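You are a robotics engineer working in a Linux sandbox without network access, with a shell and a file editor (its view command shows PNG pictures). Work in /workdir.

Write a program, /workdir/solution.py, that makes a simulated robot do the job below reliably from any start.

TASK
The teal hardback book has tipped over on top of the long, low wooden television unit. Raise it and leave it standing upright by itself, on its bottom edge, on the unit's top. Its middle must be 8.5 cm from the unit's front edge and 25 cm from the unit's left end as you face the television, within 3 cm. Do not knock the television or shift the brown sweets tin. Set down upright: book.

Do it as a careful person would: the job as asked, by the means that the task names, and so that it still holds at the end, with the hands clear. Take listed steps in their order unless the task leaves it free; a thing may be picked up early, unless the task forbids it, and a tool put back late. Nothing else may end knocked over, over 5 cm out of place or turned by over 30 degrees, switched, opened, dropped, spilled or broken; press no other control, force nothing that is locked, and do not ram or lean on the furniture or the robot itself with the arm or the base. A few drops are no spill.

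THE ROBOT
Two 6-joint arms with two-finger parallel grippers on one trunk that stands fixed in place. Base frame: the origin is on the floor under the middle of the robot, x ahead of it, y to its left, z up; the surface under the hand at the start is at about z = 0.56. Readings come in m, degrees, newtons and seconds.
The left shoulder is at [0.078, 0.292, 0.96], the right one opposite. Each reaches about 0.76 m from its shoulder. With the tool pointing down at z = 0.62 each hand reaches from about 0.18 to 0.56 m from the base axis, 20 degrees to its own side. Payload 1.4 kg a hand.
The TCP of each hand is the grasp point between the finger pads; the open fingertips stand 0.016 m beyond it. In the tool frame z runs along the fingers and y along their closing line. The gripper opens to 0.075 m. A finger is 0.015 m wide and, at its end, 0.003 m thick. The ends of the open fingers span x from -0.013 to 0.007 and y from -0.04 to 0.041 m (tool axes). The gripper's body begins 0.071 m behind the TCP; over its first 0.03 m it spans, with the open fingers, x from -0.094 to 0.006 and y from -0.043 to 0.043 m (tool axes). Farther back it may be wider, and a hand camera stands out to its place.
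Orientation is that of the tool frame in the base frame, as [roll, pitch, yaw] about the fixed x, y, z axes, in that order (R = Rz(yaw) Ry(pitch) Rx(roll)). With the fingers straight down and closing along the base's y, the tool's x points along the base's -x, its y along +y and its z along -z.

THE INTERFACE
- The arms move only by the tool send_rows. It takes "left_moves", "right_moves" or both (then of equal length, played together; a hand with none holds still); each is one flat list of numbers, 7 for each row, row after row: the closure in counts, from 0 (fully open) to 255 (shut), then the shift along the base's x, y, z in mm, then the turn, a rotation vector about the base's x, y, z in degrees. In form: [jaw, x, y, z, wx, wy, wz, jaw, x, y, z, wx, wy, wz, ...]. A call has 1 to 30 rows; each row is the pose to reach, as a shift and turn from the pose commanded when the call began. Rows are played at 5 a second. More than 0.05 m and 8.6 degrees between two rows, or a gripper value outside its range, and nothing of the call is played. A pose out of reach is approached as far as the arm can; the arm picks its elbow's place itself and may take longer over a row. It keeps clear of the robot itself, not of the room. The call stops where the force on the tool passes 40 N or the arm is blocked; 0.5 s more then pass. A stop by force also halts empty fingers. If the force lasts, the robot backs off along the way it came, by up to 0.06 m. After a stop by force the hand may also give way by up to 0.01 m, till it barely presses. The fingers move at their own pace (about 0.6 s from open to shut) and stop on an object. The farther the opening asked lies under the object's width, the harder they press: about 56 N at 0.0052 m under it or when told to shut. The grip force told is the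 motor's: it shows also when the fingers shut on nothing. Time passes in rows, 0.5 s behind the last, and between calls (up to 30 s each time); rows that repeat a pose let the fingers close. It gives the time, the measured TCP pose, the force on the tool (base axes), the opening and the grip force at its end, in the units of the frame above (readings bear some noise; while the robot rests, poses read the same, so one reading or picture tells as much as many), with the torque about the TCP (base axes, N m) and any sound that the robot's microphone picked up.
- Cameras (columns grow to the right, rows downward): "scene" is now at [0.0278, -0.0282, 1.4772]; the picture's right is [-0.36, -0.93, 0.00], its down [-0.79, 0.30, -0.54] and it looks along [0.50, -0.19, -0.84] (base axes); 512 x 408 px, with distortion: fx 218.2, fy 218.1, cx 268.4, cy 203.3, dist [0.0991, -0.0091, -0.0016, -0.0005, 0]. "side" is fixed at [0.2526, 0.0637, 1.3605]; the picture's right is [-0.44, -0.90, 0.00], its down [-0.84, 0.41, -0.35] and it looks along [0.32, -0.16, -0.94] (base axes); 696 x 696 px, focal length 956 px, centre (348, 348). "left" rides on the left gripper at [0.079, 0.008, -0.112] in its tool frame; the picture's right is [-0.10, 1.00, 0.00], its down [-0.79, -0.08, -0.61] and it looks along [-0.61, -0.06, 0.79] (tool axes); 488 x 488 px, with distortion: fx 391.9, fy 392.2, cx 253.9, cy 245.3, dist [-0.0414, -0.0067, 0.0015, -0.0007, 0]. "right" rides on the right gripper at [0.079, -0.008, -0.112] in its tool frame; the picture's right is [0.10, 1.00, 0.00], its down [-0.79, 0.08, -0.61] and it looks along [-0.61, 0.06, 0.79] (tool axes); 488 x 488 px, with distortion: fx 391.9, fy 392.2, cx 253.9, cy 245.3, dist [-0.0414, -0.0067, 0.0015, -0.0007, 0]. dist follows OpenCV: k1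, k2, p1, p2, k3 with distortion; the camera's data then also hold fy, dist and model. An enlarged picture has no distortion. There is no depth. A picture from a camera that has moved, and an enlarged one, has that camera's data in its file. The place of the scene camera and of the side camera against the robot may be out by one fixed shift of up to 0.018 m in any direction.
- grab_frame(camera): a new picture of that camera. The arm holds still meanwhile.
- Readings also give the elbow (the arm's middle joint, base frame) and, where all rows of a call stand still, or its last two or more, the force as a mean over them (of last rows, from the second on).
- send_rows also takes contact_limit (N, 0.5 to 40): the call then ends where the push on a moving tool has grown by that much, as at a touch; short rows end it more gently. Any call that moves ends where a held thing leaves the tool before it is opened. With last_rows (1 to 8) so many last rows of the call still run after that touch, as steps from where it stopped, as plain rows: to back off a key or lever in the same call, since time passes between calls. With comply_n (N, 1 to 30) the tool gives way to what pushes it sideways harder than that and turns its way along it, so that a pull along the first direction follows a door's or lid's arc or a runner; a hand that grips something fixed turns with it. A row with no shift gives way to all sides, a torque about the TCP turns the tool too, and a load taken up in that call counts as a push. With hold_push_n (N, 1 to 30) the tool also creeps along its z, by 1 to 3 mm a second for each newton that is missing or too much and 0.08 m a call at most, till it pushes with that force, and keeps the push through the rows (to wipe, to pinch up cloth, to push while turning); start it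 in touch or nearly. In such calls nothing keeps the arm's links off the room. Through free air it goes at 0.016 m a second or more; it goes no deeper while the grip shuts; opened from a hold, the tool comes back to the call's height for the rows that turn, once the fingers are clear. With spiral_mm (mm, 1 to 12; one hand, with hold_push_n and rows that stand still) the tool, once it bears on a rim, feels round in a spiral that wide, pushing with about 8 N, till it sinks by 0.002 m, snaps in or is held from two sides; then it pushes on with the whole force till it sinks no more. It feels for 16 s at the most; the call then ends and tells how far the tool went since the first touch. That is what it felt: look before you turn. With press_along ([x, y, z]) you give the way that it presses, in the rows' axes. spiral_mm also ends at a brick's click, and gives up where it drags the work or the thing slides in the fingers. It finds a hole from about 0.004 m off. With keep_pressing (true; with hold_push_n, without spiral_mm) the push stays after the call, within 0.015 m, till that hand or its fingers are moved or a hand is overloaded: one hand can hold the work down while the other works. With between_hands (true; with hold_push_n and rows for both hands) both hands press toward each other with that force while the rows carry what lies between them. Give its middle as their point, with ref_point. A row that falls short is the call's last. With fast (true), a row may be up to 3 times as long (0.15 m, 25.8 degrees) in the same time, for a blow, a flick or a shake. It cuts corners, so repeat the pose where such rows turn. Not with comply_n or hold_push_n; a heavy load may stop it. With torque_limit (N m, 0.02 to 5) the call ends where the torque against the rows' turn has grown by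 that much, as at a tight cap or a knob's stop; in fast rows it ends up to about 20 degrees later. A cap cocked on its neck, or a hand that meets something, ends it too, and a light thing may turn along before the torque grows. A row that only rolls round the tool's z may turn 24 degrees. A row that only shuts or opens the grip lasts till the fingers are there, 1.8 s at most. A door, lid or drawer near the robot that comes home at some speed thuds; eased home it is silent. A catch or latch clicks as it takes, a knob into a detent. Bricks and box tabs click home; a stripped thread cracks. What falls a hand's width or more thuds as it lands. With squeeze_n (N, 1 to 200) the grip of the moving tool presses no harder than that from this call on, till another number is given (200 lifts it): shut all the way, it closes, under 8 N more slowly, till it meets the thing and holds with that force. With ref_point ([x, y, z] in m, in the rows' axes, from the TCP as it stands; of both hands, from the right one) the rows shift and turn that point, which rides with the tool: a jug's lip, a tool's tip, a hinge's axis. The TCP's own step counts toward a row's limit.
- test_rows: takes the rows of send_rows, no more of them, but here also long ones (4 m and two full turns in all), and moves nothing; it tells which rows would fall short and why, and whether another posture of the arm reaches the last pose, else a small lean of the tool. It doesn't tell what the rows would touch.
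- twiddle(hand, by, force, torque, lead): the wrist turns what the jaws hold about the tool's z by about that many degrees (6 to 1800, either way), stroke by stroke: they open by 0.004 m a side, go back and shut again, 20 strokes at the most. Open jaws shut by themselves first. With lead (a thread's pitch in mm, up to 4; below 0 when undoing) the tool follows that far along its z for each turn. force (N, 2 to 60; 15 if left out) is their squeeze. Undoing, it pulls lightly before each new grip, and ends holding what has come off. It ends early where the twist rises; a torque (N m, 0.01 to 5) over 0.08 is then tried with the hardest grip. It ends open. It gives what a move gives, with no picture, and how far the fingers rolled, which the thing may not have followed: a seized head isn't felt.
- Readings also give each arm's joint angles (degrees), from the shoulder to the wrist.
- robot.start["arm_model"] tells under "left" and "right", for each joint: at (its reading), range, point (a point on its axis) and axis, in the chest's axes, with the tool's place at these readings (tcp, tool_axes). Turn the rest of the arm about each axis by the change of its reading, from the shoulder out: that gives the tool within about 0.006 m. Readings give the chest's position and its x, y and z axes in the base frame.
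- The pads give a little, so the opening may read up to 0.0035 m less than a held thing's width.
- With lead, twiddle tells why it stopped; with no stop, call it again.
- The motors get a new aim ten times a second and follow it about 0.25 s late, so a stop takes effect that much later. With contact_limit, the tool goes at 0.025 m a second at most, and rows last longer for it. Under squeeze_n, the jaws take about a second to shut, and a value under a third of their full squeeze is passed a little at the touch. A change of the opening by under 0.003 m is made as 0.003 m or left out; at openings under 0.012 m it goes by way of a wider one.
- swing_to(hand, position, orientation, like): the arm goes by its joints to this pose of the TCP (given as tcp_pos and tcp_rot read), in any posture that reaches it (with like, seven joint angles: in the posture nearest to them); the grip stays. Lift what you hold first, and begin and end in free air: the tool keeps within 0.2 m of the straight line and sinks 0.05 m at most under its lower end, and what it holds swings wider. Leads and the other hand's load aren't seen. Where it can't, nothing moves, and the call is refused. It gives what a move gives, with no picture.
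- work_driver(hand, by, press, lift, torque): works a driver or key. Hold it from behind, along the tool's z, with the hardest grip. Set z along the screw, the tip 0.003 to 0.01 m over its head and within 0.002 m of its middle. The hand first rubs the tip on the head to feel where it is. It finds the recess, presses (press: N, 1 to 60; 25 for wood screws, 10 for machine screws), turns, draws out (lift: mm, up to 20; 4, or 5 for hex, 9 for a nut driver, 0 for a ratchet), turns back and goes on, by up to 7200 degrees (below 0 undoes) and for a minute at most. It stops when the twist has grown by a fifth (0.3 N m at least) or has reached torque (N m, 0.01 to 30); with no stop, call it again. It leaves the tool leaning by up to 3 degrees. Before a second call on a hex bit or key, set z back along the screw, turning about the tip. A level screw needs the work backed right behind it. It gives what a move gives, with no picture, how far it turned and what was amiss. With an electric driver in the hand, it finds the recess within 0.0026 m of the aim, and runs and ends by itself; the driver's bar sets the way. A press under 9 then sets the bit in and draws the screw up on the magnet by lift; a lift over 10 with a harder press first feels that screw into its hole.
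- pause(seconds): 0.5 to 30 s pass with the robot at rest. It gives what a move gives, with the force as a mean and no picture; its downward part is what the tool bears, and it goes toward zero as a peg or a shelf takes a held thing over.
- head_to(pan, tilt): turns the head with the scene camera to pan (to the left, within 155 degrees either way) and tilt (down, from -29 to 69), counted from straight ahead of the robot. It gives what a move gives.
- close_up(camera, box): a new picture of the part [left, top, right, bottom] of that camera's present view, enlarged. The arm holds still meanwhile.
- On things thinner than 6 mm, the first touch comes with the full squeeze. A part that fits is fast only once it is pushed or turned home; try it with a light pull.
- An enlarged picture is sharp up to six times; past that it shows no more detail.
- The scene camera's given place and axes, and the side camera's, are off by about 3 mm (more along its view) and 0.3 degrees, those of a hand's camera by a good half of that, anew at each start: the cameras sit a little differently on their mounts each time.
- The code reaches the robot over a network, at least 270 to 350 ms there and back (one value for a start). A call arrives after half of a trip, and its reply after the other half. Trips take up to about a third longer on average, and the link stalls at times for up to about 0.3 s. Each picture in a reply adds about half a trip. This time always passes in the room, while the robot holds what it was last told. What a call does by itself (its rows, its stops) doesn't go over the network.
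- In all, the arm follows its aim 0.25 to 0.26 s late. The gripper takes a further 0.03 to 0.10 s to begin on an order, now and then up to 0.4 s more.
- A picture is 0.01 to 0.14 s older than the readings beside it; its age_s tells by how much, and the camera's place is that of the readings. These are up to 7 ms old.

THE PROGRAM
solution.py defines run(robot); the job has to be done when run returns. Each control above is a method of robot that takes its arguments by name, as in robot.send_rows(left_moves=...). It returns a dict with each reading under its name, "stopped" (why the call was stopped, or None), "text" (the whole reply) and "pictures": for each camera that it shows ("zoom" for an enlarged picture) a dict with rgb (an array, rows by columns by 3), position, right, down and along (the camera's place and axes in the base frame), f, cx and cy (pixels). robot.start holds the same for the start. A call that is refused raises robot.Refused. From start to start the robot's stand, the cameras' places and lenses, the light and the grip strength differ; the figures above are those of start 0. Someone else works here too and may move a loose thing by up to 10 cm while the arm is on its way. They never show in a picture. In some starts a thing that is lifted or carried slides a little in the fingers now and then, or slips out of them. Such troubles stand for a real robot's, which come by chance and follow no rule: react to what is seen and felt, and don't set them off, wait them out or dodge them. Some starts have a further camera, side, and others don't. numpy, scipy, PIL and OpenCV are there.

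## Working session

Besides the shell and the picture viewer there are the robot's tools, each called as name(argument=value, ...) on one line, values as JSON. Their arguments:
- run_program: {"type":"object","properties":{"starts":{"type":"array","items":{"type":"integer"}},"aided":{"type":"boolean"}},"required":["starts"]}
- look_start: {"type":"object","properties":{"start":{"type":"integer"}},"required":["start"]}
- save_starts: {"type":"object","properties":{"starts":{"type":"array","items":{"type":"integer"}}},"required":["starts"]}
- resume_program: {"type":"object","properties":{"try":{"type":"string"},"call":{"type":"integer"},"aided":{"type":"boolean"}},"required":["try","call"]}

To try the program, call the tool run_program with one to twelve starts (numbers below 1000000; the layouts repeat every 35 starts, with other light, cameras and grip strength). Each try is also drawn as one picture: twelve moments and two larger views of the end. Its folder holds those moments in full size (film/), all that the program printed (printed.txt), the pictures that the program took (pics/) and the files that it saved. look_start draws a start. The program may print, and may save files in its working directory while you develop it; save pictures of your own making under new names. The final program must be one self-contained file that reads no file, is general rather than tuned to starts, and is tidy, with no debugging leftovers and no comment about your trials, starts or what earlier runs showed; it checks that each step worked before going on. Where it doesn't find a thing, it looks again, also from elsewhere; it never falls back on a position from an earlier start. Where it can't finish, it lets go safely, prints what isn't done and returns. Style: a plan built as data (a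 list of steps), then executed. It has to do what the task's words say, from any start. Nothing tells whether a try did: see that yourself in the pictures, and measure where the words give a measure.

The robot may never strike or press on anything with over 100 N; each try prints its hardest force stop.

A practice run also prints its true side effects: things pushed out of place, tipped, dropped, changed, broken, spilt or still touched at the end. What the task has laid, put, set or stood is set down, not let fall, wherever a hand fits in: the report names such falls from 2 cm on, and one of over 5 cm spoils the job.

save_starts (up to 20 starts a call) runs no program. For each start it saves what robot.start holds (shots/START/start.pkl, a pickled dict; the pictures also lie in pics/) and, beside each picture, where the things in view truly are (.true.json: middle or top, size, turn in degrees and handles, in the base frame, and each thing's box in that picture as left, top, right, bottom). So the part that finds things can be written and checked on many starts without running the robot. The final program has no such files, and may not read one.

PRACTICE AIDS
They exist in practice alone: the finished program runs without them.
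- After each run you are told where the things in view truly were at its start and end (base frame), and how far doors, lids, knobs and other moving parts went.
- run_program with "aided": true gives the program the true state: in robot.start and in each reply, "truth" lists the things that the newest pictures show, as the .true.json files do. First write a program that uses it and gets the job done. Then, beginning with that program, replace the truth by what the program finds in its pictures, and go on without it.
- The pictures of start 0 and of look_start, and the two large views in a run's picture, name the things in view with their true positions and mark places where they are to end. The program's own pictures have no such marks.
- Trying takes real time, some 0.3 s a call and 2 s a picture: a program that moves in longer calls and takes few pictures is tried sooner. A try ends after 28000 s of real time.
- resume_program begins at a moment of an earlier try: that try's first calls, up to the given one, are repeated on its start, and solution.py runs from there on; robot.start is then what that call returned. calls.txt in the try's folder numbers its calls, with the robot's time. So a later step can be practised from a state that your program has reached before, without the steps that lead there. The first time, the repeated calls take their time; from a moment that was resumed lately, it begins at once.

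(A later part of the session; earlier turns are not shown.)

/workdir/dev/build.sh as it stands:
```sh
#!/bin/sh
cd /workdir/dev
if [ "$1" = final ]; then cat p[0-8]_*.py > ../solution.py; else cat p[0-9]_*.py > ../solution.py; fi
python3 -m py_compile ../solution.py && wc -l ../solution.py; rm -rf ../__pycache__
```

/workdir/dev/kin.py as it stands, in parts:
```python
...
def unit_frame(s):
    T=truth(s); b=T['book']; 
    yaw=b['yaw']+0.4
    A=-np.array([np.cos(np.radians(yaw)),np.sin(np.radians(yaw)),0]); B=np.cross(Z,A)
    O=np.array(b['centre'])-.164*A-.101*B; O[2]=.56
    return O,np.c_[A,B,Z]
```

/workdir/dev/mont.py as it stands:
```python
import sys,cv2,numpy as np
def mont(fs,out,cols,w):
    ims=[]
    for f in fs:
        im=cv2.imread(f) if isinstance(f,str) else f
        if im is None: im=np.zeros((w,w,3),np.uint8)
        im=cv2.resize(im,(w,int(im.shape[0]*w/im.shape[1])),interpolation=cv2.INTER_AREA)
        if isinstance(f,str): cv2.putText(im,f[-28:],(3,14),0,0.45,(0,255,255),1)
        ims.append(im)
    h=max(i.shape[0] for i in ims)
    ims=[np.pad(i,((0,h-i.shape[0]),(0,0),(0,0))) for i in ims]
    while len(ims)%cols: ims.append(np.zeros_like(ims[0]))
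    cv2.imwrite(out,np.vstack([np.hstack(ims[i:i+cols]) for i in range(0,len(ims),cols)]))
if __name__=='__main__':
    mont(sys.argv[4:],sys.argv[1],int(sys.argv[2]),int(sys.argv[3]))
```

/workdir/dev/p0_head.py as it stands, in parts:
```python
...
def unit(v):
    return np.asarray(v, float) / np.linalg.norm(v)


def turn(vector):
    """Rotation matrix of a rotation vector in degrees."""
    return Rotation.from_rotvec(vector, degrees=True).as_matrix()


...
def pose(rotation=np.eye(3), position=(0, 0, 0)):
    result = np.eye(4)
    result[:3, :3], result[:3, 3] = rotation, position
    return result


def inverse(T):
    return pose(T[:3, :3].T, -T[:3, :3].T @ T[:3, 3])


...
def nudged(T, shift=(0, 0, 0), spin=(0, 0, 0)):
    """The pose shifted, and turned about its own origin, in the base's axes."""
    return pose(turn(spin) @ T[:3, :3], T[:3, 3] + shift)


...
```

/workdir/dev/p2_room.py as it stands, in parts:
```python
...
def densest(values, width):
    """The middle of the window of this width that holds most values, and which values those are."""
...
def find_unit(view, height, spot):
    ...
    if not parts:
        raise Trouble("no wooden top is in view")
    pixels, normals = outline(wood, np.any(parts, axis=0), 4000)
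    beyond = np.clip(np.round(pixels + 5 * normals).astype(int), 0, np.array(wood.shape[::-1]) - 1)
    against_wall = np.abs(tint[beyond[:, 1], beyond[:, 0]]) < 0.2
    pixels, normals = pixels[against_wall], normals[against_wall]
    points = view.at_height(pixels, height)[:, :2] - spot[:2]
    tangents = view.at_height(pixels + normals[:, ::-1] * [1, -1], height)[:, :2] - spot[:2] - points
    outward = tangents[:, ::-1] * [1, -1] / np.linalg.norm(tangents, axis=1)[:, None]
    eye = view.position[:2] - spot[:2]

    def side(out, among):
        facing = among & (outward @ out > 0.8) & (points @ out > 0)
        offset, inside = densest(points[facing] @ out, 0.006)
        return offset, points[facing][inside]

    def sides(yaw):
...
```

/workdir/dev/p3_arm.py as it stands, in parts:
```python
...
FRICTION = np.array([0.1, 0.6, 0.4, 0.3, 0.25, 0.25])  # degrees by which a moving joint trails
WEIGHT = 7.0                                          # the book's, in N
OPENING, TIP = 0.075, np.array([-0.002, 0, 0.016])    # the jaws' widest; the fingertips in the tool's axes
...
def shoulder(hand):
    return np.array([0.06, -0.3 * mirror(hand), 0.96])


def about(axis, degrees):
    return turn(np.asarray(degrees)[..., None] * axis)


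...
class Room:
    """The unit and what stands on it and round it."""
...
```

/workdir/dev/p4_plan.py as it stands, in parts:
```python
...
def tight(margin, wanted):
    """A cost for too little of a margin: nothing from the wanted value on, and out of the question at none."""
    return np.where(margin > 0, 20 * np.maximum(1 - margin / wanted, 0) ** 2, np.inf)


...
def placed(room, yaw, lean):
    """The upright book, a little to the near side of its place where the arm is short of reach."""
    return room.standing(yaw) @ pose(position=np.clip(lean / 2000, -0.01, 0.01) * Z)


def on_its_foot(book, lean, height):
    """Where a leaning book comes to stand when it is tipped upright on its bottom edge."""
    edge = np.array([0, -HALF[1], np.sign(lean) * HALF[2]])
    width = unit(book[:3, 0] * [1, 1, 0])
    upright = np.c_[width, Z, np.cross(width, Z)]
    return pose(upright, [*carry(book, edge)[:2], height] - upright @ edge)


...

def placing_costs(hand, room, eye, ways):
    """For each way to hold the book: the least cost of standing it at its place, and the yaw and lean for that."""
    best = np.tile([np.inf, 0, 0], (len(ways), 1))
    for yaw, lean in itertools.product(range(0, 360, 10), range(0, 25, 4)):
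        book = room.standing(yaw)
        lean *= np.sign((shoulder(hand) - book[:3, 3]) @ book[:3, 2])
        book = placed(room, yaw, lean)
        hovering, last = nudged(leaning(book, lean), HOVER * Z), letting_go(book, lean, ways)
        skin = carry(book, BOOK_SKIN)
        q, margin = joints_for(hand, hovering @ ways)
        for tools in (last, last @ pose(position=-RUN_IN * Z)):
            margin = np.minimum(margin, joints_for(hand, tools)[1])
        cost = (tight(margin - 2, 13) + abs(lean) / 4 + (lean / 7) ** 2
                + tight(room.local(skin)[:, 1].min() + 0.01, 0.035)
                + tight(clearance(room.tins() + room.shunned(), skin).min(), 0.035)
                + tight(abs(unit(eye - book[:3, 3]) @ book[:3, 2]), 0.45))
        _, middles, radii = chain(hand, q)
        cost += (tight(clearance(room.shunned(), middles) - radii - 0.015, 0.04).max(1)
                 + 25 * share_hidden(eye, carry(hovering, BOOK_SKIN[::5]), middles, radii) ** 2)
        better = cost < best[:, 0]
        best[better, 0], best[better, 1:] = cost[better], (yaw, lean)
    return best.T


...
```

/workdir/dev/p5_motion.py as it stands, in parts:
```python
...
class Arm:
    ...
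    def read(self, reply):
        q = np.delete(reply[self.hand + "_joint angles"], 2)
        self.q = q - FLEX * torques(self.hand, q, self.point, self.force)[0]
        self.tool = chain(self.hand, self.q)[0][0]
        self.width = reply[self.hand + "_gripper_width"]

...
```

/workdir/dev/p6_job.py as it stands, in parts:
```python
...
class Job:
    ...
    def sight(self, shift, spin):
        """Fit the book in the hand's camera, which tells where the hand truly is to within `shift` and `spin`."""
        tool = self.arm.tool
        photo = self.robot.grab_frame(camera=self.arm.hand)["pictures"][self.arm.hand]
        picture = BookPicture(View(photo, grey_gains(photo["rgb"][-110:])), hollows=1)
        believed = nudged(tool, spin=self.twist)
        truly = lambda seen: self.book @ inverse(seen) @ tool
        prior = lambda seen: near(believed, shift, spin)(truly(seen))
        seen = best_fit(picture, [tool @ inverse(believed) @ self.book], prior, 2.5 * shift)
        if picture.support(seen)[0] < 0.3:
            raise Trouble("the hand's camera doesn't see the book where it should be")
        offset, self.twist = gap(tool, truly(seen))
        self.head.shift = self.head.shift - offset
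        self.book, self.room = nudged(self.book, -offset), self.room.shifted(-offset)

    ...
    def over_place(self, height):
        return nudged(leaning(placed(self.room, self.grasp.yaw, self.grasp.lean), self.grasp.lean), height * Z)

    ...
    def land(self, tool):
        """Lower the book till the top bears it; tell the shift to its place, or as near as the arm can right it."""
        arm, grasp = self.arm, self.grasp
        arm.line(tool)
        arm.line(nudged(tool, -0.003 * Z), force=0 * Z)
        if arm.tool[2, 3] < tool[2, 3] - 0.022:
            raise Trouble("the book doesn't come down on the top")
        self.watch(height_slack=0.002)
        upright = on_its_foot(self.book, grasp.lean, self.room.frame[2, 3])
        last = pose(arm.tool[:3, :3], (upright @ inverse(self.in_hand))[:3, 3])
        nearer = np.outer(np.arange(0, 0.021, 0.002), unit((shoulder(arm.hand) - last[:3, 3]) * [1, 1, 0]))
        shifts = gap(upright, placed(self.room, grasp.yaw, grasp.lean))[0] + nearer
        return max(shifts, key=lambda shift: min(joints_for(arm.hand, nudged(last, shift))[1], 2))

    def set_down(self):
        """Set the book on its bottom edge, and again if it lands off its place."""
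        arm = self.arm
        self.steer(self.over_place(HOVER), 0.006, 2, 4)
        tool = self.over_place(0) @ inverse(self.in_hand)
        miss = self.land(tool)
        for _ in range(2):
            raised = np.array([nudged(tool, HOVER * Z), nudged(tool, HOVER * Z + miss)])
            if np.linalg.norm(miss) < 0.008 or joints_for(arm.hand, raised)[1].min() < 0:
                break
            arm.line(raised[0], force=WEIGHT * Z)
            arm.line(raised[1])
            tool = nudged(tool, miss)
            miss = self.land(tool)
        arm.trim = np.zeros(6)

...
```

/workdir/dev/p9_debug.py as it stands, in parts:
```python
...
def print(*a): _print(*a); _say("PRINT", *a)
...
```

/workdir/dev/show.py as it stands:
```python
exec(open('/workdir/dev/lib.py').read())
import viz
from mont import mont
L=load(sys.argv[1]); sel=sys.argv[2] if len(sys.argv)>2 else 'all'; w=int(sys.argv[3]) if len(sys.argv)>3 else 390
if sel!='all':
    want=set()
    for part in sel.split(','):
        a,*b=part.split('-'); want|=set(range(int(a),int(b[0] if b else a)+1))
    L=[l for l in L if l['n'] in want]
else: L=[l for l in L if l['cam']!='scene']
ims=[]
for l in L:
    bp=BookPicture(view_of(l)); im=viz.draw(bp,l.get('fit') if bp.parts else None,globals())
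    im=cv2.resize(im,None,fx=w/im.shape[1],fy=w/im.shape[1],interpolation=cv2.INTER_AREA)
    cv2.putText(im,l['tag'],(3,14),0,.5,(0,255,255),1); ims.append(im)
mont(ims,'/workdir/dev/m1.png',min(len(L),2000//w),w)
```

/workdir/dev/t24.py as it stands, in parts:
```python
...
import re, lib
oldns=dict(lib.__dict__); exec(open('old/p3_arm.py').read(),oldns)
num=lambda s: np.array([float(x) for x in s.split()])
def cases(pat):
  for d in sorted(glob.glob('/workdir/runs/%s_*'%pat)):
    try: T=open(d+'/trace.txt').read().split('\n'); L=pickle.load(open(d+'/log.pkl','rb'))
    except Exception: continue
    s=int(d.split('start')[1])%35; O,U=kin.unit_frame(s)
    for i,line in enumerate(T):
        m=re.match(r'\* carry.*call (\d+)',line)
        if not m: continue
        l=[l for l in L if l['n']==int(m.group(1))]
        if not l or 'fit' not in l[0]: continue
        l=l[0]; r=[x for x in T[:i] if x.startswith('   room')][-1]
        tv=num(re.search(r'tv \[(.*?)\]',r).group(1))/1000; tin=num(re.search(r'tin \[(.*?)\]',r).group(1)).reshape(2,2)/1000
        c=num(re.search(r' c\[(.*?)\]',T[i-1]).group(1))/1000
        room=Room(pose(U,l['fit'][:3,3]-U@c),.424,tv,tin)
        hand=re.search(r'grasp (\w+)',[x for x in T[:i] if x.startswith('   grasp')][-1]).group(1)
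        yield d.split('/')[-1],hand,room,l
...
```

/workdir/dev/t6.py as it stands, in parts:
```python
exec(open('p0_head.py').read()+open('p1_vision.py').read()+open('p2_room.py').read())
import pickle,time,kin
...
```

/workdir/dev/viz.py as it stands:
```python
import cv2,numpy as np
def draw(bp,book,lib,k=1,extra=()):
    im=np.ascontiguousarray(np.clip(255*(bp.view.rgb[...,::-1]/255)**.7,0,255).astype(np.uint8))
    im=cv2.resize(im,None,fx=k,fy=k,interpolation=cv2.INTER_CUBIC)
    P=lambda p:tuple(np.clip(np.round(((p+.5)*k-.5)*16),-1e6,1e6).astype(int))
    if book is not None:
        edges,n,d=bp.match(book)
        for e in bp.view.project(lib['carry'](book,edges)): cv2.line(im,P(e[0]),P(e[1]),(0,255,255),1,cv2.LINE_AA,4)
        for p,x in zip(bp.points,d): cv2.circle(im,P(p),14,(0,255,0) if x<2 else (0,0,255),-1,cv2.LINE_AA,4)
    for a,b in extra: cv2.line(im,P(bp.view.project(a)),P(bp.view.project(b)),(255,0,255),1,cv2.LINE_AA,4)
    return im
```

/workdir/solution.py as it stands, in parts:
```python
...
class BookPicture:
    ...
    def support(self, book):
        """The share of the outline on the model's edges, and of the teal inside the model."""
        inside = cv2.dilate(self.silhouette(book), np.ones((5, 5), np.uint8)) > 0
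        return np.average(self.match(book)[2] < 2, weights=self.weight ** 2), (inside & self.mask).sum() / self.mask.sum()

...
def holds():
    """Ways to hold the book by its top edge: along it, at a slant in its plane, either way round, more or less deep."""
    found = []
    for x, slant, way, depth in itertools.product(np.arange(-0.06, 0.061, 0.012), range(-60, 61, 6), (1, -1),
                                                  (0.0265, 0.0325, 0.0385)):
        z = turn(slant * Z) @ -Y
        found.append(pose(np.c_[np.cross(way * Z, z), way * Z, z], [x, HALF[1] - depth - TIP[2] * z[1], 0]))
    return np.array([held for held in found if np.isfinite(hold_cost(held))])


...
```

```bash
cd /workdir/dev; python3 res.py 031; cat res.py; for s in 152 168 173 145; do echo == $s; grep -v "^     #" ../runs/031_start$s/trace.txt | cut -c1-220 | sed -n '/carry the book/,/find the book/p' | head -24; done
```

```text
143 3 err [-1. -4.] 4 tilt 0 | The book stands upright, 0.1 cm from its place. | [('r', '0', '23.6')]
145 5 err [  8. -19.] 20 tilt 0 | The book stands upright, 1.8 cm from its place. | [('l', '24', '29.0')]
152 12 err [ 3. -2.] 4 tilt 0 | The book stands upright, 0.3 cm from its place. | [('l', '0', '3.9')]
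157 17 err [-4. -0.] 4 tilt 0 | The book stands upright, 0.3 cm from its place. | [('r', '0', '20.5')]
160 20 err [-4. -5.] 7 tilt 0 | The book stands upright, 0.4 cm from its place. | [('r', '0', '19.9')]
161 21 err [  4. -10.] 11 tilt 0 | The book stands upright, 1.0 cm from its place. | [('l', '16', '18.1')]
163 23 err [ 4. -8.] 9 tilt 0 | The book stands upright, 0.9 cm from its place. | [('l', '16', '21.8')]
168 28 err [-1.  1.] 2 tilt 0 | The book stands upright, 0.3 cm from its place. | [('r', '0', '2.0')]
169 29 err [  5. -14.] 15 tilt 0 | The book stands upright, 1.3 cm from its place. | [('l', '20', '30.1')]
170 30 err [ 3. -6.] 6 tilt 0 | The book stands upright, 0.3 cm from its place. | [('r', '0', '20.7')]
172 32 err [  5. -11.] 13 tilt 0 | The book stands upright, 1.1 cm from its place. | [('l', '20', '32.7')]
173 33 err [ 12. -18.] 22 tilt 0 | The book stands upright, 2.1 cm from its place. | [('l', '20', '26.7')]
"""true end error from the last TRUE entry of each trace"""
import sys,glob,re,numpy as np,kin
for pat in sys.argv[1:]:
  for d in sorted(glob.glob(f'/workdir/runs/{pat}*'),key=lambda d:(d.split('_')[0],int(d.split('start')[1]))):
    s=int(d.split('start')[1]); t=open(d+'/trace.txt').read()
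    m=re.findall(r'TRUE \[(.*?)\] yaw\S+ tilt(\S+)',t)
    O,U=kin.unit_frame(s%35)
    e=((np.array(m[-1][0].split(','),float)-O)@U)[:2]-[.25,.085] if m else np.zeros(2)
    print(s,s%35,'err',np.round(e*1000),'%.0f'%(1000*np.linalg.norm(e)),'tilt',m and m[-1][1],'|',' / '.join(x[:110] for x in re.findall(r'PRINT (.*)',t)),'|',re.findall(r'grasp (\w).*lean(\S+) cost(\S+)',t)[-1:])
== 152
* carry the book over its place (call 27)
   grasp left at[-48.  100.9   0. ] slant6 way1 skew[-20.  -0.   5.] depth33 yaw40 lean24 cost33.7
* set the book down (call 29)
   #30 watch c[284.5  58.  143.4] up[ -0.7  67.1 -22.9] yaw40 low28.0 sup[0.76, 1.0] TRUE [0.52, -0.073, 0.708] yaw168.0 tilt23 z[0.593, 0.824] tin [0.746, -0.024, 0.577] held [-46.4 104.9  13.9] [-1.1  0.6  2. ]
   #32 watch c[288.   49.7 132. ] up[ -0.3  65.9 -24.1] yaw40 low17.8 sup[0.59, 1.0] TRUE [0.511, -0.067, 0.698] yaw168.0 tilt24 z[0.583, 0.813] tin [0.746, -0.024, 0.577] held [-48.  107.3  13.6] [-1.6  0.3  1.8]
   #34 watch c[288.6  49.6 136.7] up[ -0.4  66.3 -23.7] yaw40 low22.1 sup[0.63, 1.0] TRUE [0.51, -0.068, 0.704] yaw168.0 tilt24 z[0.589, 0.818] tin [0.746, -0.024, 0.577] held [-48.6 107.5  13.1] [-1.   0.6  1.7]
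   #37 watch c[291.   44.1 114.7] up[  1.5  64.2 -25.8] yaw39 low-0.1 sup[0.75, 0.97] TRUE [0.502, -0.062, 0.675] yaw168.0 tilt22 z[0.56, 0.79] tin [0.746, -0.024, 0.577] held [-43.7 111.6   4.9] [-3.2 -0.5  1.4]
* let go of the book (call 37)
   #40 find_again c[260.5  76.5 117.1] up[ 0.5 86.2  3.7] yaw40 low-1.9 sup[0.93, 1.0] TRUE [0.554, -0.073, 0.678] yaw168.0 tilt4 z[0.56, 0.797] tin [0.746, -0.024, 0.577] held [-43.7 111.6   4.9] [-3.2 -0.5  1.4]
   #42 find_again c[265.1  70.8 116.4] up[ 0.4 89.6  0.1] yaw40 low-1.6 sup[0.93, 1.0] TRUE [0.546, -0.072, 0.677] yaw168.0 tilt0 z[0.56, 0.795] tin [0.746, -0.024, 0.577] held [-43.7 111.6   4.9] [-3.2 -0.5  1.4]
* withdraw the hand (call 43)
* find the book and the furniture (call 48)
* carry the book over its place (call 70)
   grasp left at[-12.  99.   0.] slant60 way-1 skew[-10.  -0.   0.] depth25 yaw60 lean0 cost3.9
* set the book down (call 71)
   #72 watch c[245.4  98.3 146.6] up[-0.1 89.7 -0.3] yaw60 low28.8 sup[0.85, 1.0] TRUE [0.575, -0.081, 0.713] yaw-172.0 tilt1 z[0.595, 0.831] tin [0.746, -0.024, 0.577] held [-12.   92.4  13.4] [-0.2 -0.4  1.5]
   #74 watch c[250.4  92.6 136.1] up[-0.6 89.4  0.2] yaw60 low17.8 sup[0.87, 1.0] TRUE [0.568, -0.079, 0.702] yaw-172.0 tilt1 z[0.584, 0.821] tin [0.746, -0.024, 0.577] held [-12.   93.1  13.3] [-0.3 -0.4  1.5]
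   #76 watch c[249.9  94.3 136.5] up[-0.3 89.7  0. ] yaw60 low18.6 sup[0.87, 1.0] TRUE [0.569, -0.08, 0.703] yaw-172.0 tilt0 z[0.585, 0.821] tin [0.746, -0.024, 0.577] held [-12.7  92.7  12.5] [-0.3 -0.4  1.5]
   #78 watch c[250.8  91.3 136.5] up[-0.8 89.   0.5] yaw60 low17.7 sup[0.86, 1.0] TRUE [0.566, -0.078, 0.703] yaw-172.0 tilt1 z[0.584, 0.822] tin [0.746, -0.024, 0.577] held [-13.2  93.6  11.6] [-0.3 -0.5  1.5]
   #82 watch c[254.7  84.1 115.8] up[-0.  88.1  1.9] yaw60 low-2.2 sup[0.85, 1.0] TRUE [0.562, -0.076, 0.678] yaw-172.0 tilt2 z[0.56, 0.796] tin [0.746, -0.024, 0.577] held [ -7.9 100.3   5.7] [-0.5 -0.9  2.5]
   #87 watch c[248.5  96.1 116.3] up[-0. 88.  2.] yaw61 low-1.7 sup[0.86, 1.0] TRUE [0.575, -0.081, 0.678] yaw-172.0 tilt2 z[0.56, 0.796] tin [0.746, -0.024, 0.577] held [ -7.1 100.2   5.9] [-0.2 -0.7  2.6]
* let go of the book (call 87)
   #90 find_again c[251.4  94.7 115.4] up[ 0.  89.8  0.2] yaw60 low-2.2 sup[0.87, 1.0] TRUE [0.571, -0.082, 0.677] yaw-172.0 tilt0 z[0.56, 0.795] tin [0.746, -0.024, 0.577] held [ -7.1 100.2   5.9] [-0.2 -0.7  2.6]
* withdraw the hand (call 91)
== 168
* carry the book over its place (call 28)
   grasp left at[-48.  100.9   0. ] slant6 way1 skew[-10.  -0.  -0.] depth33 yaw30 lean24 cost27.8
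* set the book down (call 30)
   #31 watch c[278.7  43.4 135.6] up[ -2.3  66.4 -23.5] yaw30 low18.4 sup[0.65, 1.0] TRUE [0.489, -0.096, 0.707] yaw159.0 tilt24 z[0.59, 0.824] tin [0.721, -0.061, 0.577] held [-45.8 105.7  12.9] [0.1 3.3 3.2]
   #33 watch c[282.3  40.2 138.3] up[ -0.6  66.4 -23.6] yaw30 low23.3 sup[0.68, 1.0] TRUE [0.486, -0.097, 0.706] yaw159.0 tilt24 z[0.592, 0.821] tin [0.721, -0.061, 0.577] held [-47.6 102.5  10.8] [0.2 3.4 2.8]
   #36 watch c[277.7  36.4 113.3] up[ -0.4  64.1 -25.9] yaw30 low0.0 sup[0.74, 0.96] TRUE [0.483, -0.09, 0.675] yaw160.0 tilt22 z[0.56, 0.79] tin [0.721, -0.061, 0.577] held [-44.  105.1   2.4] [-2.1  3.9  2.9]
* let go of the book (call 36)
   #40 find_again c[256.7  74.9 117.6] up[ 0.1 86.   4. ] yaw30 low-0.8 sup[0.96, 1.0] TRUE [0.533, -0.109, 0.678] yaw159.0 tilt4 z[0.56, 0.797] tin [0.721, -0.061, 0.577] held [-44.  105.1   2.4] [-2.1  3.9  2.9]
   #42 find_again c[260.6  68.2 116.4] up[ 0.  89.9  0.1] yaw30 low-1.2 sup[0.93, 1.0] TRUE [0.525, -0.106, 0.677] yaw159.0 tilt0 z[0.56, 0.795] tin [0.721, -0.061, 0.577] held [-44.  105.1   2.4] [-2.1  3.9  2.9]
* withdraw the hand (call 43)
* find the book and the furniture (call 48)
* carry the book over its place (call 74)
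   grasp right at[-12.   88.4   0. ] slant-54 way1 skew[ 5.  0. -0.] depth37 yaw10 lean0 cost2.0
* set the book down (call 75)
   #76 watch c[249.6  92.5 143.4] up[ 0.7 89.2  0.2] yaw10 low24.8 sup[0.92, 1.0] TRUE [0.547, -0.117, 0.708] yaw140.0 tilt1 z[0.59, 0.827] tin [0.721, -0.061, 0.577] held [-6.1 83.1  6.9] [1.2 1.  3.8]
   #79 watch c[257.7  91.4 117. ] up[ 0.1 89.1  0.8] yaw10 low-0.9 sup[0.91, 1.0] TRUE [0.543, -0.122, 0.678] yaw140.0 tilt1 z[0.56, 0.796] tin [0.721, -0.061, 0.577] held [-13.9  87.7   3.7] [1.2 0.2 3.1]
   #84 watch c[249.8  98.5 116.8] up[ 0.1 89.6  0.4] yaw9 low-0.9 sup[0.91, 1.0] TRUE [0.553, -0.122, 0.678] yaw139.0 tilt0 z[0.56, 0.795] tin [0.721, -0.061, 0.577] held [-14.   88.6   3.6] [0.7 0.8 2.9]
* let go of the book (call 84)
   #86 find_again c[250.   97.6 116.8] up[ 0.1 89.9  0.1] yaw9 low-0.8 sup[0.89, 1.0] TRUE [0.552, -0.122, 0.678] yaw139.0 tilt0 z[0.56, 0.795] tin [0.721, -0.061, 0.577] held [-14.   88.6   3.6] [0.7 0.8 2.9]
* withdraw the hand (call 87)
* find the book and the furniture (call 92)
== 173
* carry the book over its place (call 30)
   grasp left at[-48.  100.9   0. ] slant6 way1 skew[-10.  -0.  -0.] depth33 yaw40 lean20 cost26.7
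* set the book down (call 32)
   #33 watch c[280.5  63.3 153.9] up[ -1.5  70.3 -19.7] yaw40 low35.8 sup[0.93, 1.0] TRUE [0.534, -0.057, 0.718] yaw170.0 tilt20 z[0.6, 0.836] tin [0.751, 0.003, 0.577] held [-44.  101.3  11.3] [-1.1  1.  -1.4]
   #35 watch c[285.8  54.  135.4] up[ -0.5  70.7 -19.3] yaw40 low18.6 sup[0.92, 1.0] TRUE [0.524, -0.053, 0.699] yaw170.0 tilt19 z[0.582, 0.816] tin [0.751, 0.003, 0.577] held [-45.5 100.6  10.6] [-1.   1.4 -1.4]
   #37 watch c[283.5  54.3 138. ] up[ -0.2  70.2 -19.8] yaw40 low21.8 sup[0.93, 1.0] TRUE [0.527, -0.052, 0.701] yaw170.0 tilt20 z[0.585, 0.817] tin [0.751, 0.003, 0.577] held [-45.6 100.8   9.8] [-0.9  1.3 -1.5]
   #40 watch c[284.2  48.9 116.3] up[ -0.   70.4 -19.6] yaw40 low0.2 sup[0.72, 1.0] TRUE [0.523, -0.048, 0.676] yaw170.0 tilt19 z[0.56, 0.792] tin [0.751, 0.003, 0.577] held [-40.8 104.7   2.4] [-0.3  1.8 -1.1]
* let go of the book (call 40)
   #43 find_again c[260.4  78.4 116.9] up[ 0.7 89.3 -0.1] yaw40 low-1.5 sup[0.85, 1.0] TRUE [0.562, -0.055, 0.677] yaw170.0 tilt0 z[0.56, 0.795] tin [0.751, 0.003, 0.577] held [-40.8 104.7   2.4] [-0.3  1.8 -1.1]
* withdraw the hand (call 44)
* find the book and the furniture (call 49)
== 145
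* carry the book over its place (call 27)
   grasp left at[-48.  100.7   0. ] slant12 way1 skew[-15.  -0.  -0.] depth33 yaw30 lean24 cost29.0
* set the book down (call 29)
   #30 watch c[281.2  49.4 136.2] up[ -0.2  66.6 -23.4] yaw31 low21.7 sup[0.69, 1.0] TRUE [0.511, -0.065, 0.7] yaw163.0 tilt23 z[0.586, 0.815] tin [0.735, -0.008, 0.577] held [-46.5 105.7  14.5] [-3.5  1.8 -1. ]
   #32 watch c[280.9  42.8 139.9] up[ -0.5  66.1 -23.9] yaw30 low25.4 sup[0.73, 1.0] TRUE [0.508, -0.06, 0.701] yaw162.0 tilt24 z[0.587, 0.815] tin [0.735, -0.008, 0.577] held [-46.2 103.4  13. ] [-3.5  1.9 -1.2]
   #35 watch c[280.9  39.4 114.8] up[ -0.6  66.  -24. ] yaw30 low0.1 sup[0.74, 1.0] TRUE [0.506, -0.058, 0.674] yaw163.0 tilt23 z[0.56, 0.789] tin [0.735, -0.008, 0.577] held [-46.  107.9   3.6] [-2.8  2.  -0.9]
* let go of the book (call 35)
   #39 find_again c[257.2  81.5 116.6] up[ 0.  88.8  1.2] yaw30 low-1.2 sup[0.94, 1.0] TRUE [0.553, -0.073, 0.678] yaw162.0 tilt1 z[0.56, 0.796] tin [0.735, -0.008, 0.577] held [-46.  107.9   3.6] [-2.8  2.  -0.9]
* withdraw the hand (call 40)
* find the book and the furniture (call 45)
```

View /workdir/runs/031_start173/film.png

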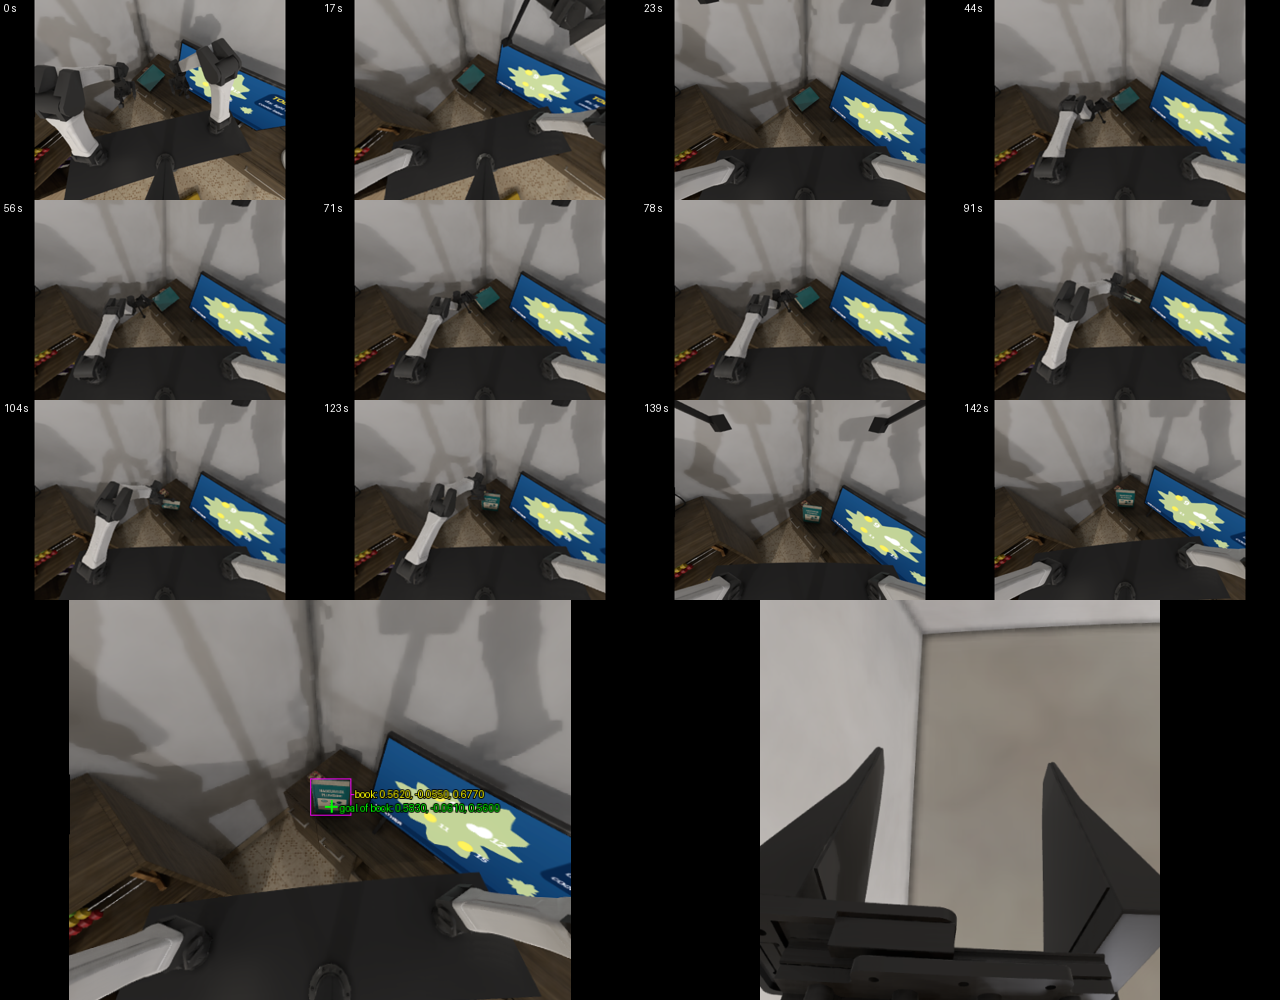

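```bash
cd /workdir/dev; cat > t25.py <<'EOF'
from lib import *
import re
num=lambda s: np.array([float(x) for x in s.replace(',',' ').split()])
for d in sorted(glob.glob('/workdir/runs/%s_*'%sys.argv[1])):
    try: T=open(d+'/trace.txt').read().split('\n')
    except Exception: continue
    s=int(d.split('start')[1])%35; O,U=kin.unit_frame(s); O=O-.01*U[:,1]
    for i,line in enumerate(T):
        if not line.startswith('* set the book'): continue
        hand,yaw,lean=re.search(r'grasp (\w+).*yaw(\S+) lean(\S+)',T[i-1]).groups(); yaw=float(yaw); lean=float(lean)
        room=Room(np.eye(4),.42,None,None); tgt=placed(room,yaw,lean)[:3,3]
        out=unit((tgt-(shoulder(hand)-O)@U)*[1,1,0]); side=np.cross(Z,out)
        res=[]
        for j in range(i+1,len(T)):
            if T[j].startswith('* withdraw'): break
            m=re.search(r'(watch|find_again) c\[(.*?)\] up\[(.*?)\] yaw(\S+)',T[j])
            if not m: continue
            c=num(m.group(2))/1000; up=num(m.group(3))
            b=pose(turn(float(m.group(4))*Z)@turn((90-up[2])*X),c)
            f=(on_its_foot(b,lean,0)[:3,3]-tgt)*1000
            res.append('%s(%.0f,%.0f)'%('U' if m.group(1)!='watch' else 'L' if 'F[0. 0. 0.]' in T[j-1] else 'h',f@out,f@side))
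        print(d.split('/')[-1],hand[0],'lean%3.0f'%lean,' '.join(res))
EOF
python3 t25.py '02[68]'; python3 t25.py 031
```

```text
026_start20 r lean  0 h(9,-1) h(0,-3) L(0,1) U(-0,1)
026_start21 l lean 20 h(-18,4) h(-5,-1) L(-4,4) U(-8,0)
026_start22 l lean 16 h(3,7) h(2,-2) L(-12,2) L(2,11) L(4,-4) U(2,-1)
026_start25 l lean 16 h(-13,10) h(-2,-1) L(-13,2) L(-4,3) U(-6,1)
026_start26 l lean 12 h(4,1) h(-1,-3) L(-14,-3) L(-6,-3) U(-6,-3)
026_start27 l lean  4 h(-6,-4) h(-2,-3) L(2,-0) U(2,-0)
026_start28 l lean 20 h(-9,11) h(-2,-2) L(-6,1) U(-7,-0)
026_start29 l lean 24 h(-10,-4) h(-3,-3) L(-11,0) L(-1,5) U(-4,3)
026_start32 l lean 20 h(9,1) h(-1,-3) L(-3,-0) U(-4,-1)
026_start33 l lean 24 h(4,-4) h(-0,1) L(-14,4) L(-1,1) U(-5,-3)
026_start8 l lean  4 h(-3,-2) h(-4,-2) L(-2,0) U(-2,0)
028_start105 l lean  4 h(5,4) h(-6,-2) h(1,2) L(-7,1) U(-6,1)
028_start108 r lean  0 h(-7,3) h(-3,2) L(-3,2) U(-3,2)
028_start110 l lean 24 h(-3,-4) h(-3,-2) L(-8,-2) L(1,5) U(-1,2)
028_start117 l lean 24 h(2,-2) L(7,2) L(-2,5) U(-18,1) U(-18,1)
028_start117 r lean  0 h(4,4) h(-2,-0) L(-10,2) L(3,1) U(3,1)
028_start129 l lean  0 h(3,8) h(1,3) L(-1,2) U(-1,3)
028_start133 l lean 12 h(0,7) h(-4,0) h(-3,-2) L(-22,-3) L(-2,4) U(-3,1) h(134,27) h(135,28) h(-16,-0) h(-0,-1) h(-3,-1) L(-8,-1) U(-10,-3)
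028_start133 l lean 20 h(-12,0) h(4,-1) h(1,-1) L(-4,-1) U(-6,-3)
028_start137 l lean 24 h(0,2) h(-3,2) L(-8,5) L(-2,0) U(-5,-5)
028_start138 l lean 20 h(-12,-5) h(-1,-1) L(-1,3) U(-5,-1)
028_start23 l lean 12 h(-10,0) h(-4,-4) h(-1,-1) L(3,-0) U(2,-1)
028_start30 r lean  0 h(-9,17) h(-3,1) h(-3,0) L(-3,3) U(-3,3)
028_start31 l lean 16 h(-2,1) L(-14,-4) L(-1,3) U(-2,1)
028_start34 l lean 16 h(9,18) h(-2,2) L(-10,6) L(-2,1) U(-3,2)
031_start143 r lean  0 h(-8,5) h(-3,1) L(-1,1) U(-1,1)
031_start145 l lean 24 h(4,-2) h(-1,-1) L(-5,-1) U(-7,-2)
031_start152 l lean 24 h(7,0) h(0,0) h(-1,-1) L(-3,-1) U(-18,-4) U(-18,-4)
031_start152 l lean  0 h(5,4) h(-3,-0) h(-1,0) h(-5,-1) L(-15,-4) L(-1,-2) U(-1,-2)
031_start157 r lean  0 h(4,-7) h(-1,0) L(2,0) U(2,0)
031_start160 r lean  0 h(3,6) h(0,3) L(1,3) U(1,4)
031_start161 l lean 16 h(-1,4) h(-1,-0) L(-11,2) L(-2,4) U(-1,3)
031_start163 l lean 16 h(13,-0) h(3,2) L(-4,7) L(1,-1) U(-0,0)
031_start168 l lean 24 h(-1,1) h(-5,-2) L(-3,4) U(-19,-3) U(-19,-3)
031_start168 r lean  0 h(-1,3) L(-9,2) L(1,-3) U(1,-2)
031_start169 l lean 20 h(-9,-6) h(-5,-5) h(-3,-1) L(9,1) L(-3,1) U(-4,-0)
031_start170 r lean  0 h(-14,16) h(-4,1) L(-3,3) U(-3,3)
031_start172 l lean 20 h(-4,-5) h(-3,-6) h(-2,-2) L(3,3) U(-2,-2)
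031_start173 l lean 20 h(7,0) h(-4,-3) h(-2,-0) L(-8,0) U(-9,-1)
```

```bash
cd /workdir/dev; cat > sub.py <<'EOF'
def sub(f,a,b):
    s=open(f).read(); assert s.count(a)==1,(f,a,s.count(a)); open(f,'w').write(s.replace(a,b))
EOF
python3 - <<'EOF'
from sub import sub
sub('p4_plan.py','''                + tight(abs(unit(eye - book[:3, 3]) @ book[:3, 2]), 0.45))''',
'''                + tight(facing(book, eye), 0.45) + tight(facing(hovering, eye) - 0.1, 0.15))''')
sub('p4_plan.py','''def placing_costs(''','''def facing(book, eye):
    """How squarely the eye sees a cover: 0 when it sees the book edge on."""
    return abs(unit(eye - book[:3, 3]) @ book[:3, 2])


def placing_costs(''')
sub('p6_job.py','''        tool = self.over_place(0) @ inverse(self.in_hand)
''','''        tool = self.over_place(0) @ inverse(self.in_hand)
        tool = nudged(tool, SLACK * outward(arm.hand, tool))
''')
sub('p6_job.py','''        nearer = np.outer(np.arange(0, 0.021, 0.002), unit((shoulder(arm.hand) - last[:3, 3]) * [1, 1, 0]))
''','''        nearer = np.outer(np.linspace(0, -0.02, 11), outward(arm.hand, last))
''')
sub('p3_arm.py','''def about(axis''','''def outward(hand, tool):
    """The level direction from the shoulder to the tool."""
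    return unit((tool[:3, 3] - shoulder(hand)) * [1, 1, 0])


def about(axis''')
sub('p3_arm.py','''WEIGHT = 7.0 ''','''SLACK = 0.004                                         # how far the hand comes inward as it sets a load down
WEIGHT = 7.0 ''')
sub('p2_room.py','outward = tangents','normals = tangents')
sub('p2_room.py','''        facing = among & (outward @ out > 0.8) & (points @ out > 0)
        offset, inside = densest(points[facing] @ out, 0.006)
        return offset, points[facing][inside]''','''        chosen = points[among & (normals @ out > 0.8) & (points @ out > 0)]
        offset, inside = densest(chosen @ out, 0.006)
        return offset, chosen[inside]''')
EOF
./build.sh; cat t20.py; python3 t24.py 031 | cut -c1-40
```

```text
1506 ../solution.py
exec(open('lib.py').read())
for s in map(int,sys.argv[1:]):
    room,book=true_room(s); away=unit((book[:3,3]-shoulder('left')))
    for d in (0,.02):
        r=room.shifted(d*away); b=nudged(book,d*away); g=best_grasp(b,r,placings_for(r),300)
        print('%2d'%s,room.local(shoulder('left'))[:2],d,g and describe(g,b,r),flush=True)
031_start143 r 20.0 0.0 len 393 dq 128 s
031_start145 l 40.0 16.0 len 221 dq 106 
031_start152 l 40.0 20.0 len 253 dq 103 
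031_start152 l 60.0 0.0 len  27 dq  21 s
031_start157 r 20.0 0.0 len 381 dq 130 s
031_start160 r 20.0 0.0 len 308 dq 120 s
031_start161 l 40.0 16.0 len 245 dq 112 
031_start163 l 40.0 16.0 len 231 dq 102 
031_start168 l 40.0 16.0 len 261 dq 121 
031_start168 r 10.0 0.0 len  31 dq  20 s
031_start169 l 40.0 20.0 len 239 dq 109 
031_start170 r 20.0 0.0 len 301 dq 112 s
031_start172 l 40.0 16.0 len 231 dq 112 
031_start173 l 40.0 20.0 len 285 dq 116 
```

```bash
cd /workdir/dev; sed -i 's/for d in (0,.02)/for d in (0,.02,.035)/' t20.py; (python3 t20.py 5 12 28 > a.txt &  python3 t20.py 29 32 33 > b.txt; wait); cat a.txt b.txt
```

```text
 5 [ 0.359 -0.532] 0 l x -48 slant  18 way  1 skew -10  -0 depth 27 hc  6 room 10 pick 13 yaw  40 lean 12 place  7 cost 25.9
 5 [ 0.359 -0.532] 0.02 l x -60 slant  30 way -1 skew  -0 -15 depth 32 hc  7 room 10 pick  4 yaw  90 lean  4 place 12 cost 37.2
 5 [ 0.359 -0.532] 0.035 l x -48 slant  12 way  1 skew -20  10 depth 27 hc  8 room 10 pick 10 yaw  40 lean 20 place  5 cost 49.6
12 [ 0.416 -0.524] 0 l x -48 slant   6 way  1 skew -15   0 depth 33 hc  5 room 10 pick 11 yaw  40 lean 20 place 10 cost 33.5
12 [ 0.416 -0.524] 0.02 l x -48 slant   6 way  1 skew -20  10 depth 27 hc  9 room 10 pick  9 yaw  40 lean 24 place  9 cost 56.4
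12 [ 0.416 -0.524] 0.035 l x -48 slant   6 way  1 skew -20  15 depth 27 hc  9 room 10 pick  3 yaw  40 lean 24 place  2 cost 84.4
28 [ 0.361 -0.543] 0 l x -60 slant  30 way -1 skew   0 -20 depth 32 hc  7 room  9 pick  9 yaw  90 lean  0 place 13 cost 30.6
28 [ 0.361 -0.543] 0.02 l x -48 slant  12 way  1 skew -20   5 depth 27 hc  8 room 10 pick 11 yaw  40 lean 20 place  5 cost 47.8
28 [ 0.361 -0.543] 0.035 l x -60 slant  24 way -1 skew  10 -20 depth 32 hc  8 room 10 pick  5 yaw 140 lean-24 place  8 cost 66.5
29 [ 0.415 -0.514] 0 l x -48 slant  12 way  1 skew -15  -0 depth 27 hc  8 room 10 pick 12 yaw  40 lean 16 place  9 cost 29.6
29 [ 0.415 -0.514] 0.02 l x -48 slant   6 way  1 skew -20   5 depth 27 hc  9 room 11 pick 11 yaw  40 lean 20 place  6 cost 43.0
29 [ 0.415 -0.514] 0.035 l x -48 slant   6 way  1 skew -20  15 depth 27 hc  9 room 10 pick  7 yaw  40 lean 24 place  7 cost 62.2
32 [ 0.422 -0.512] 0 l x -48 slant   6 way  1 skew -15   0 depth 33 hc  5 room 10 pick 14 yaw  40 lean 20 place 13 cost 30.5
32 [ 0.422 -0.512] 0.02 l x -48 slant   6 way  1 skew -20   5 depth 27 hc  9 room 11 pick 10 yaw  40 lean 20 place  6 cost 45.9
32 [ 0.422 -0.512] 0.035 l x -48 slant   6 way  1 skew -20  15 depth 27 hc  9 room 10 pick  6 yaw  40 lean 24 place  7 cost 67.8
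33 [ 0.415 -0.519] 0 l x -48 slant   6 way  1 skew -15   0 depth 33 hc  5 room 10 pick 14 yaw  40 lean 20 place 12 cost 31.2
33 [ 0.415 -0.519] 0.02 l x -48 slant   6 way  1 skew -20   5 depth 27 hc  9 room 11 pick 10 yaw  40 lean 20 place  4 cost 49.4
33 [ 0.415 -0.519] 0.035 l x -48 slant   6 way  1 skew -20  15 depth 27 hc  9 room 10 pick  6 yaw  40 lean 24 place  5 cost 70.7
```

```bash
cd /workdir/dev; python3 show.py 028_start133 14,16,23,26 600
```

```text
(no output)
```

View /workdir/dev/m1.png

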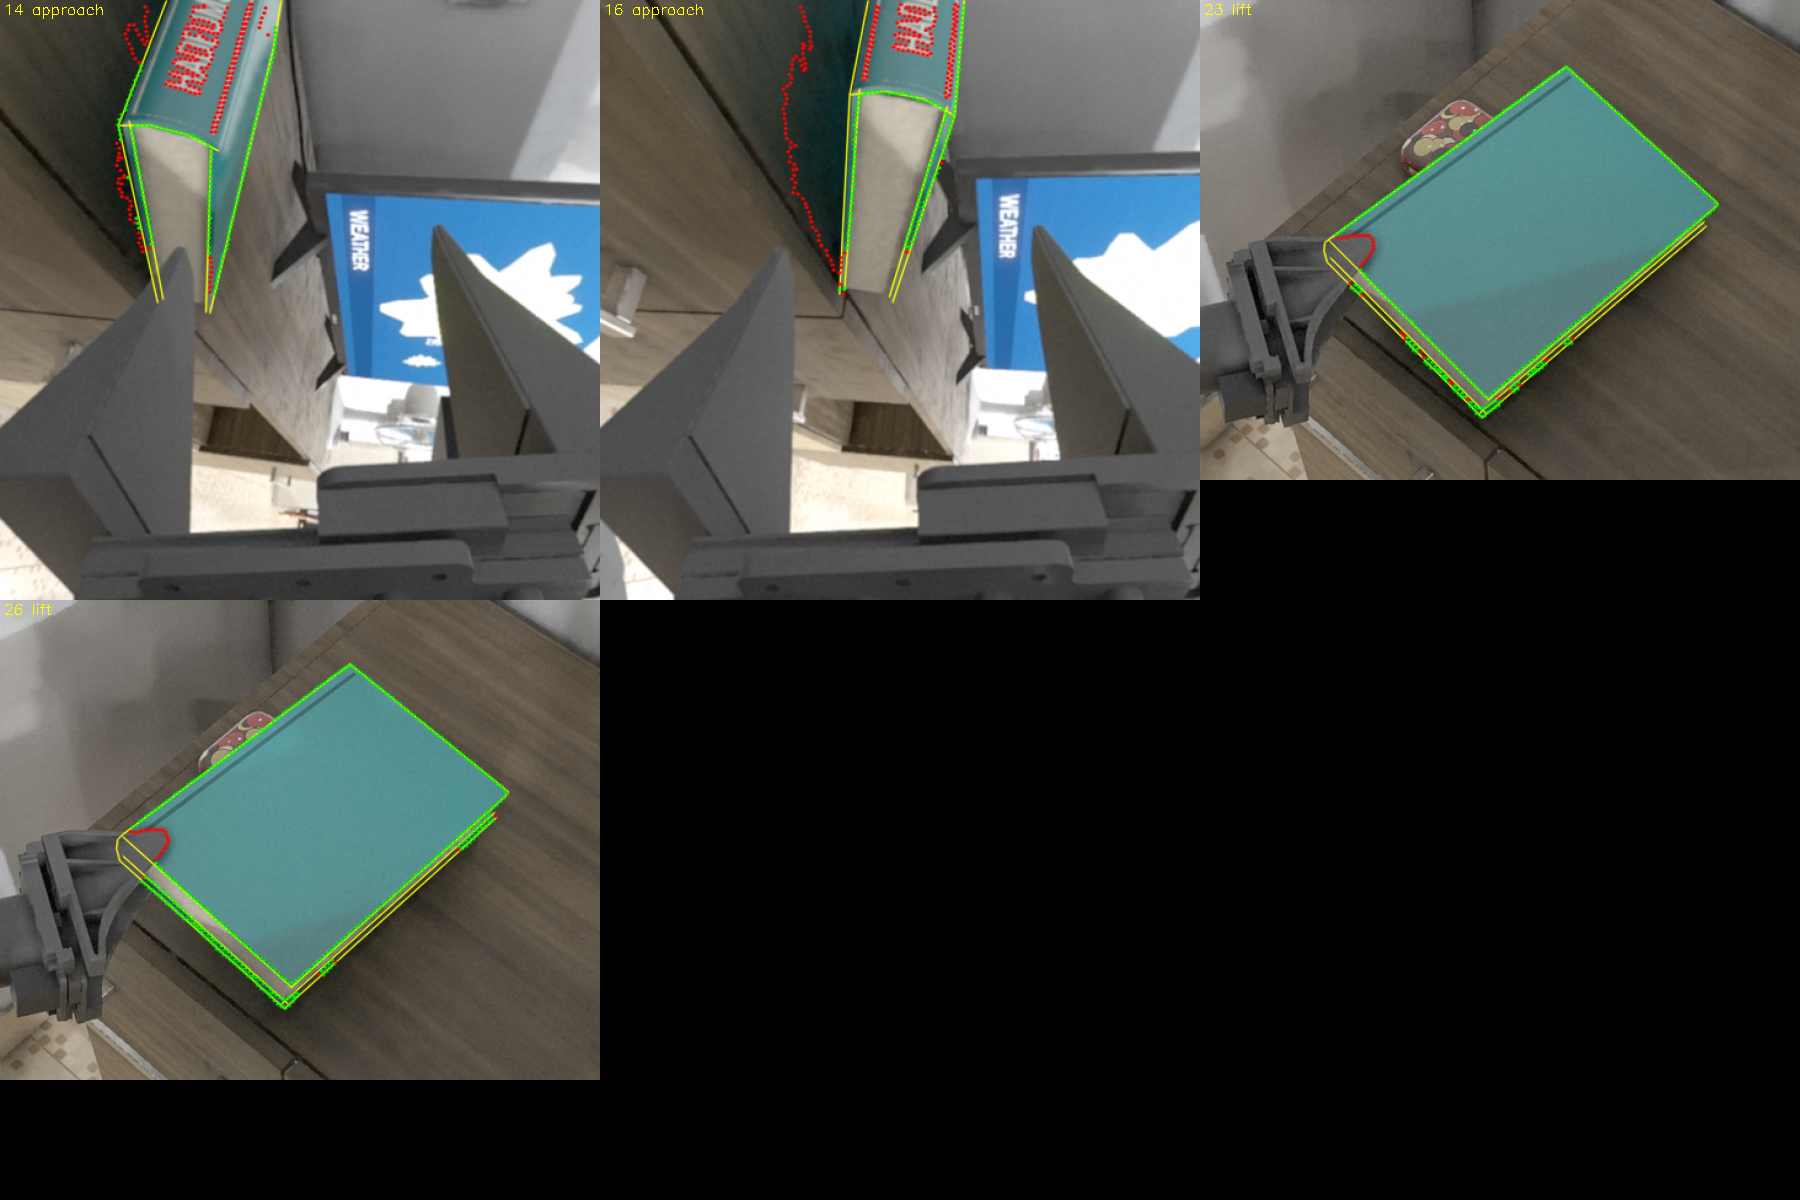

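```bash
cd /workdir/dev; python3 - <<'EOF'
from sub import sub
sub('p6_job.py','picture.support(seen)[0] < 0.3','picture.support(seen)[0] < 0.2')
EOF
./build.sh; sed -i 's/range(-60, 61, 6), (1, -1),/range(-60, 61, 6), (-1,),/' ../solution.py; grep -n "range(-60, 61, 6)" ../solution.py
```

```text
1506 ../solution.py
719:    for x, slant, way, depth in itertools.product(np.arange(-0.06, 0.061, 0.012), range(-60, 61, 6), (-1,),
```

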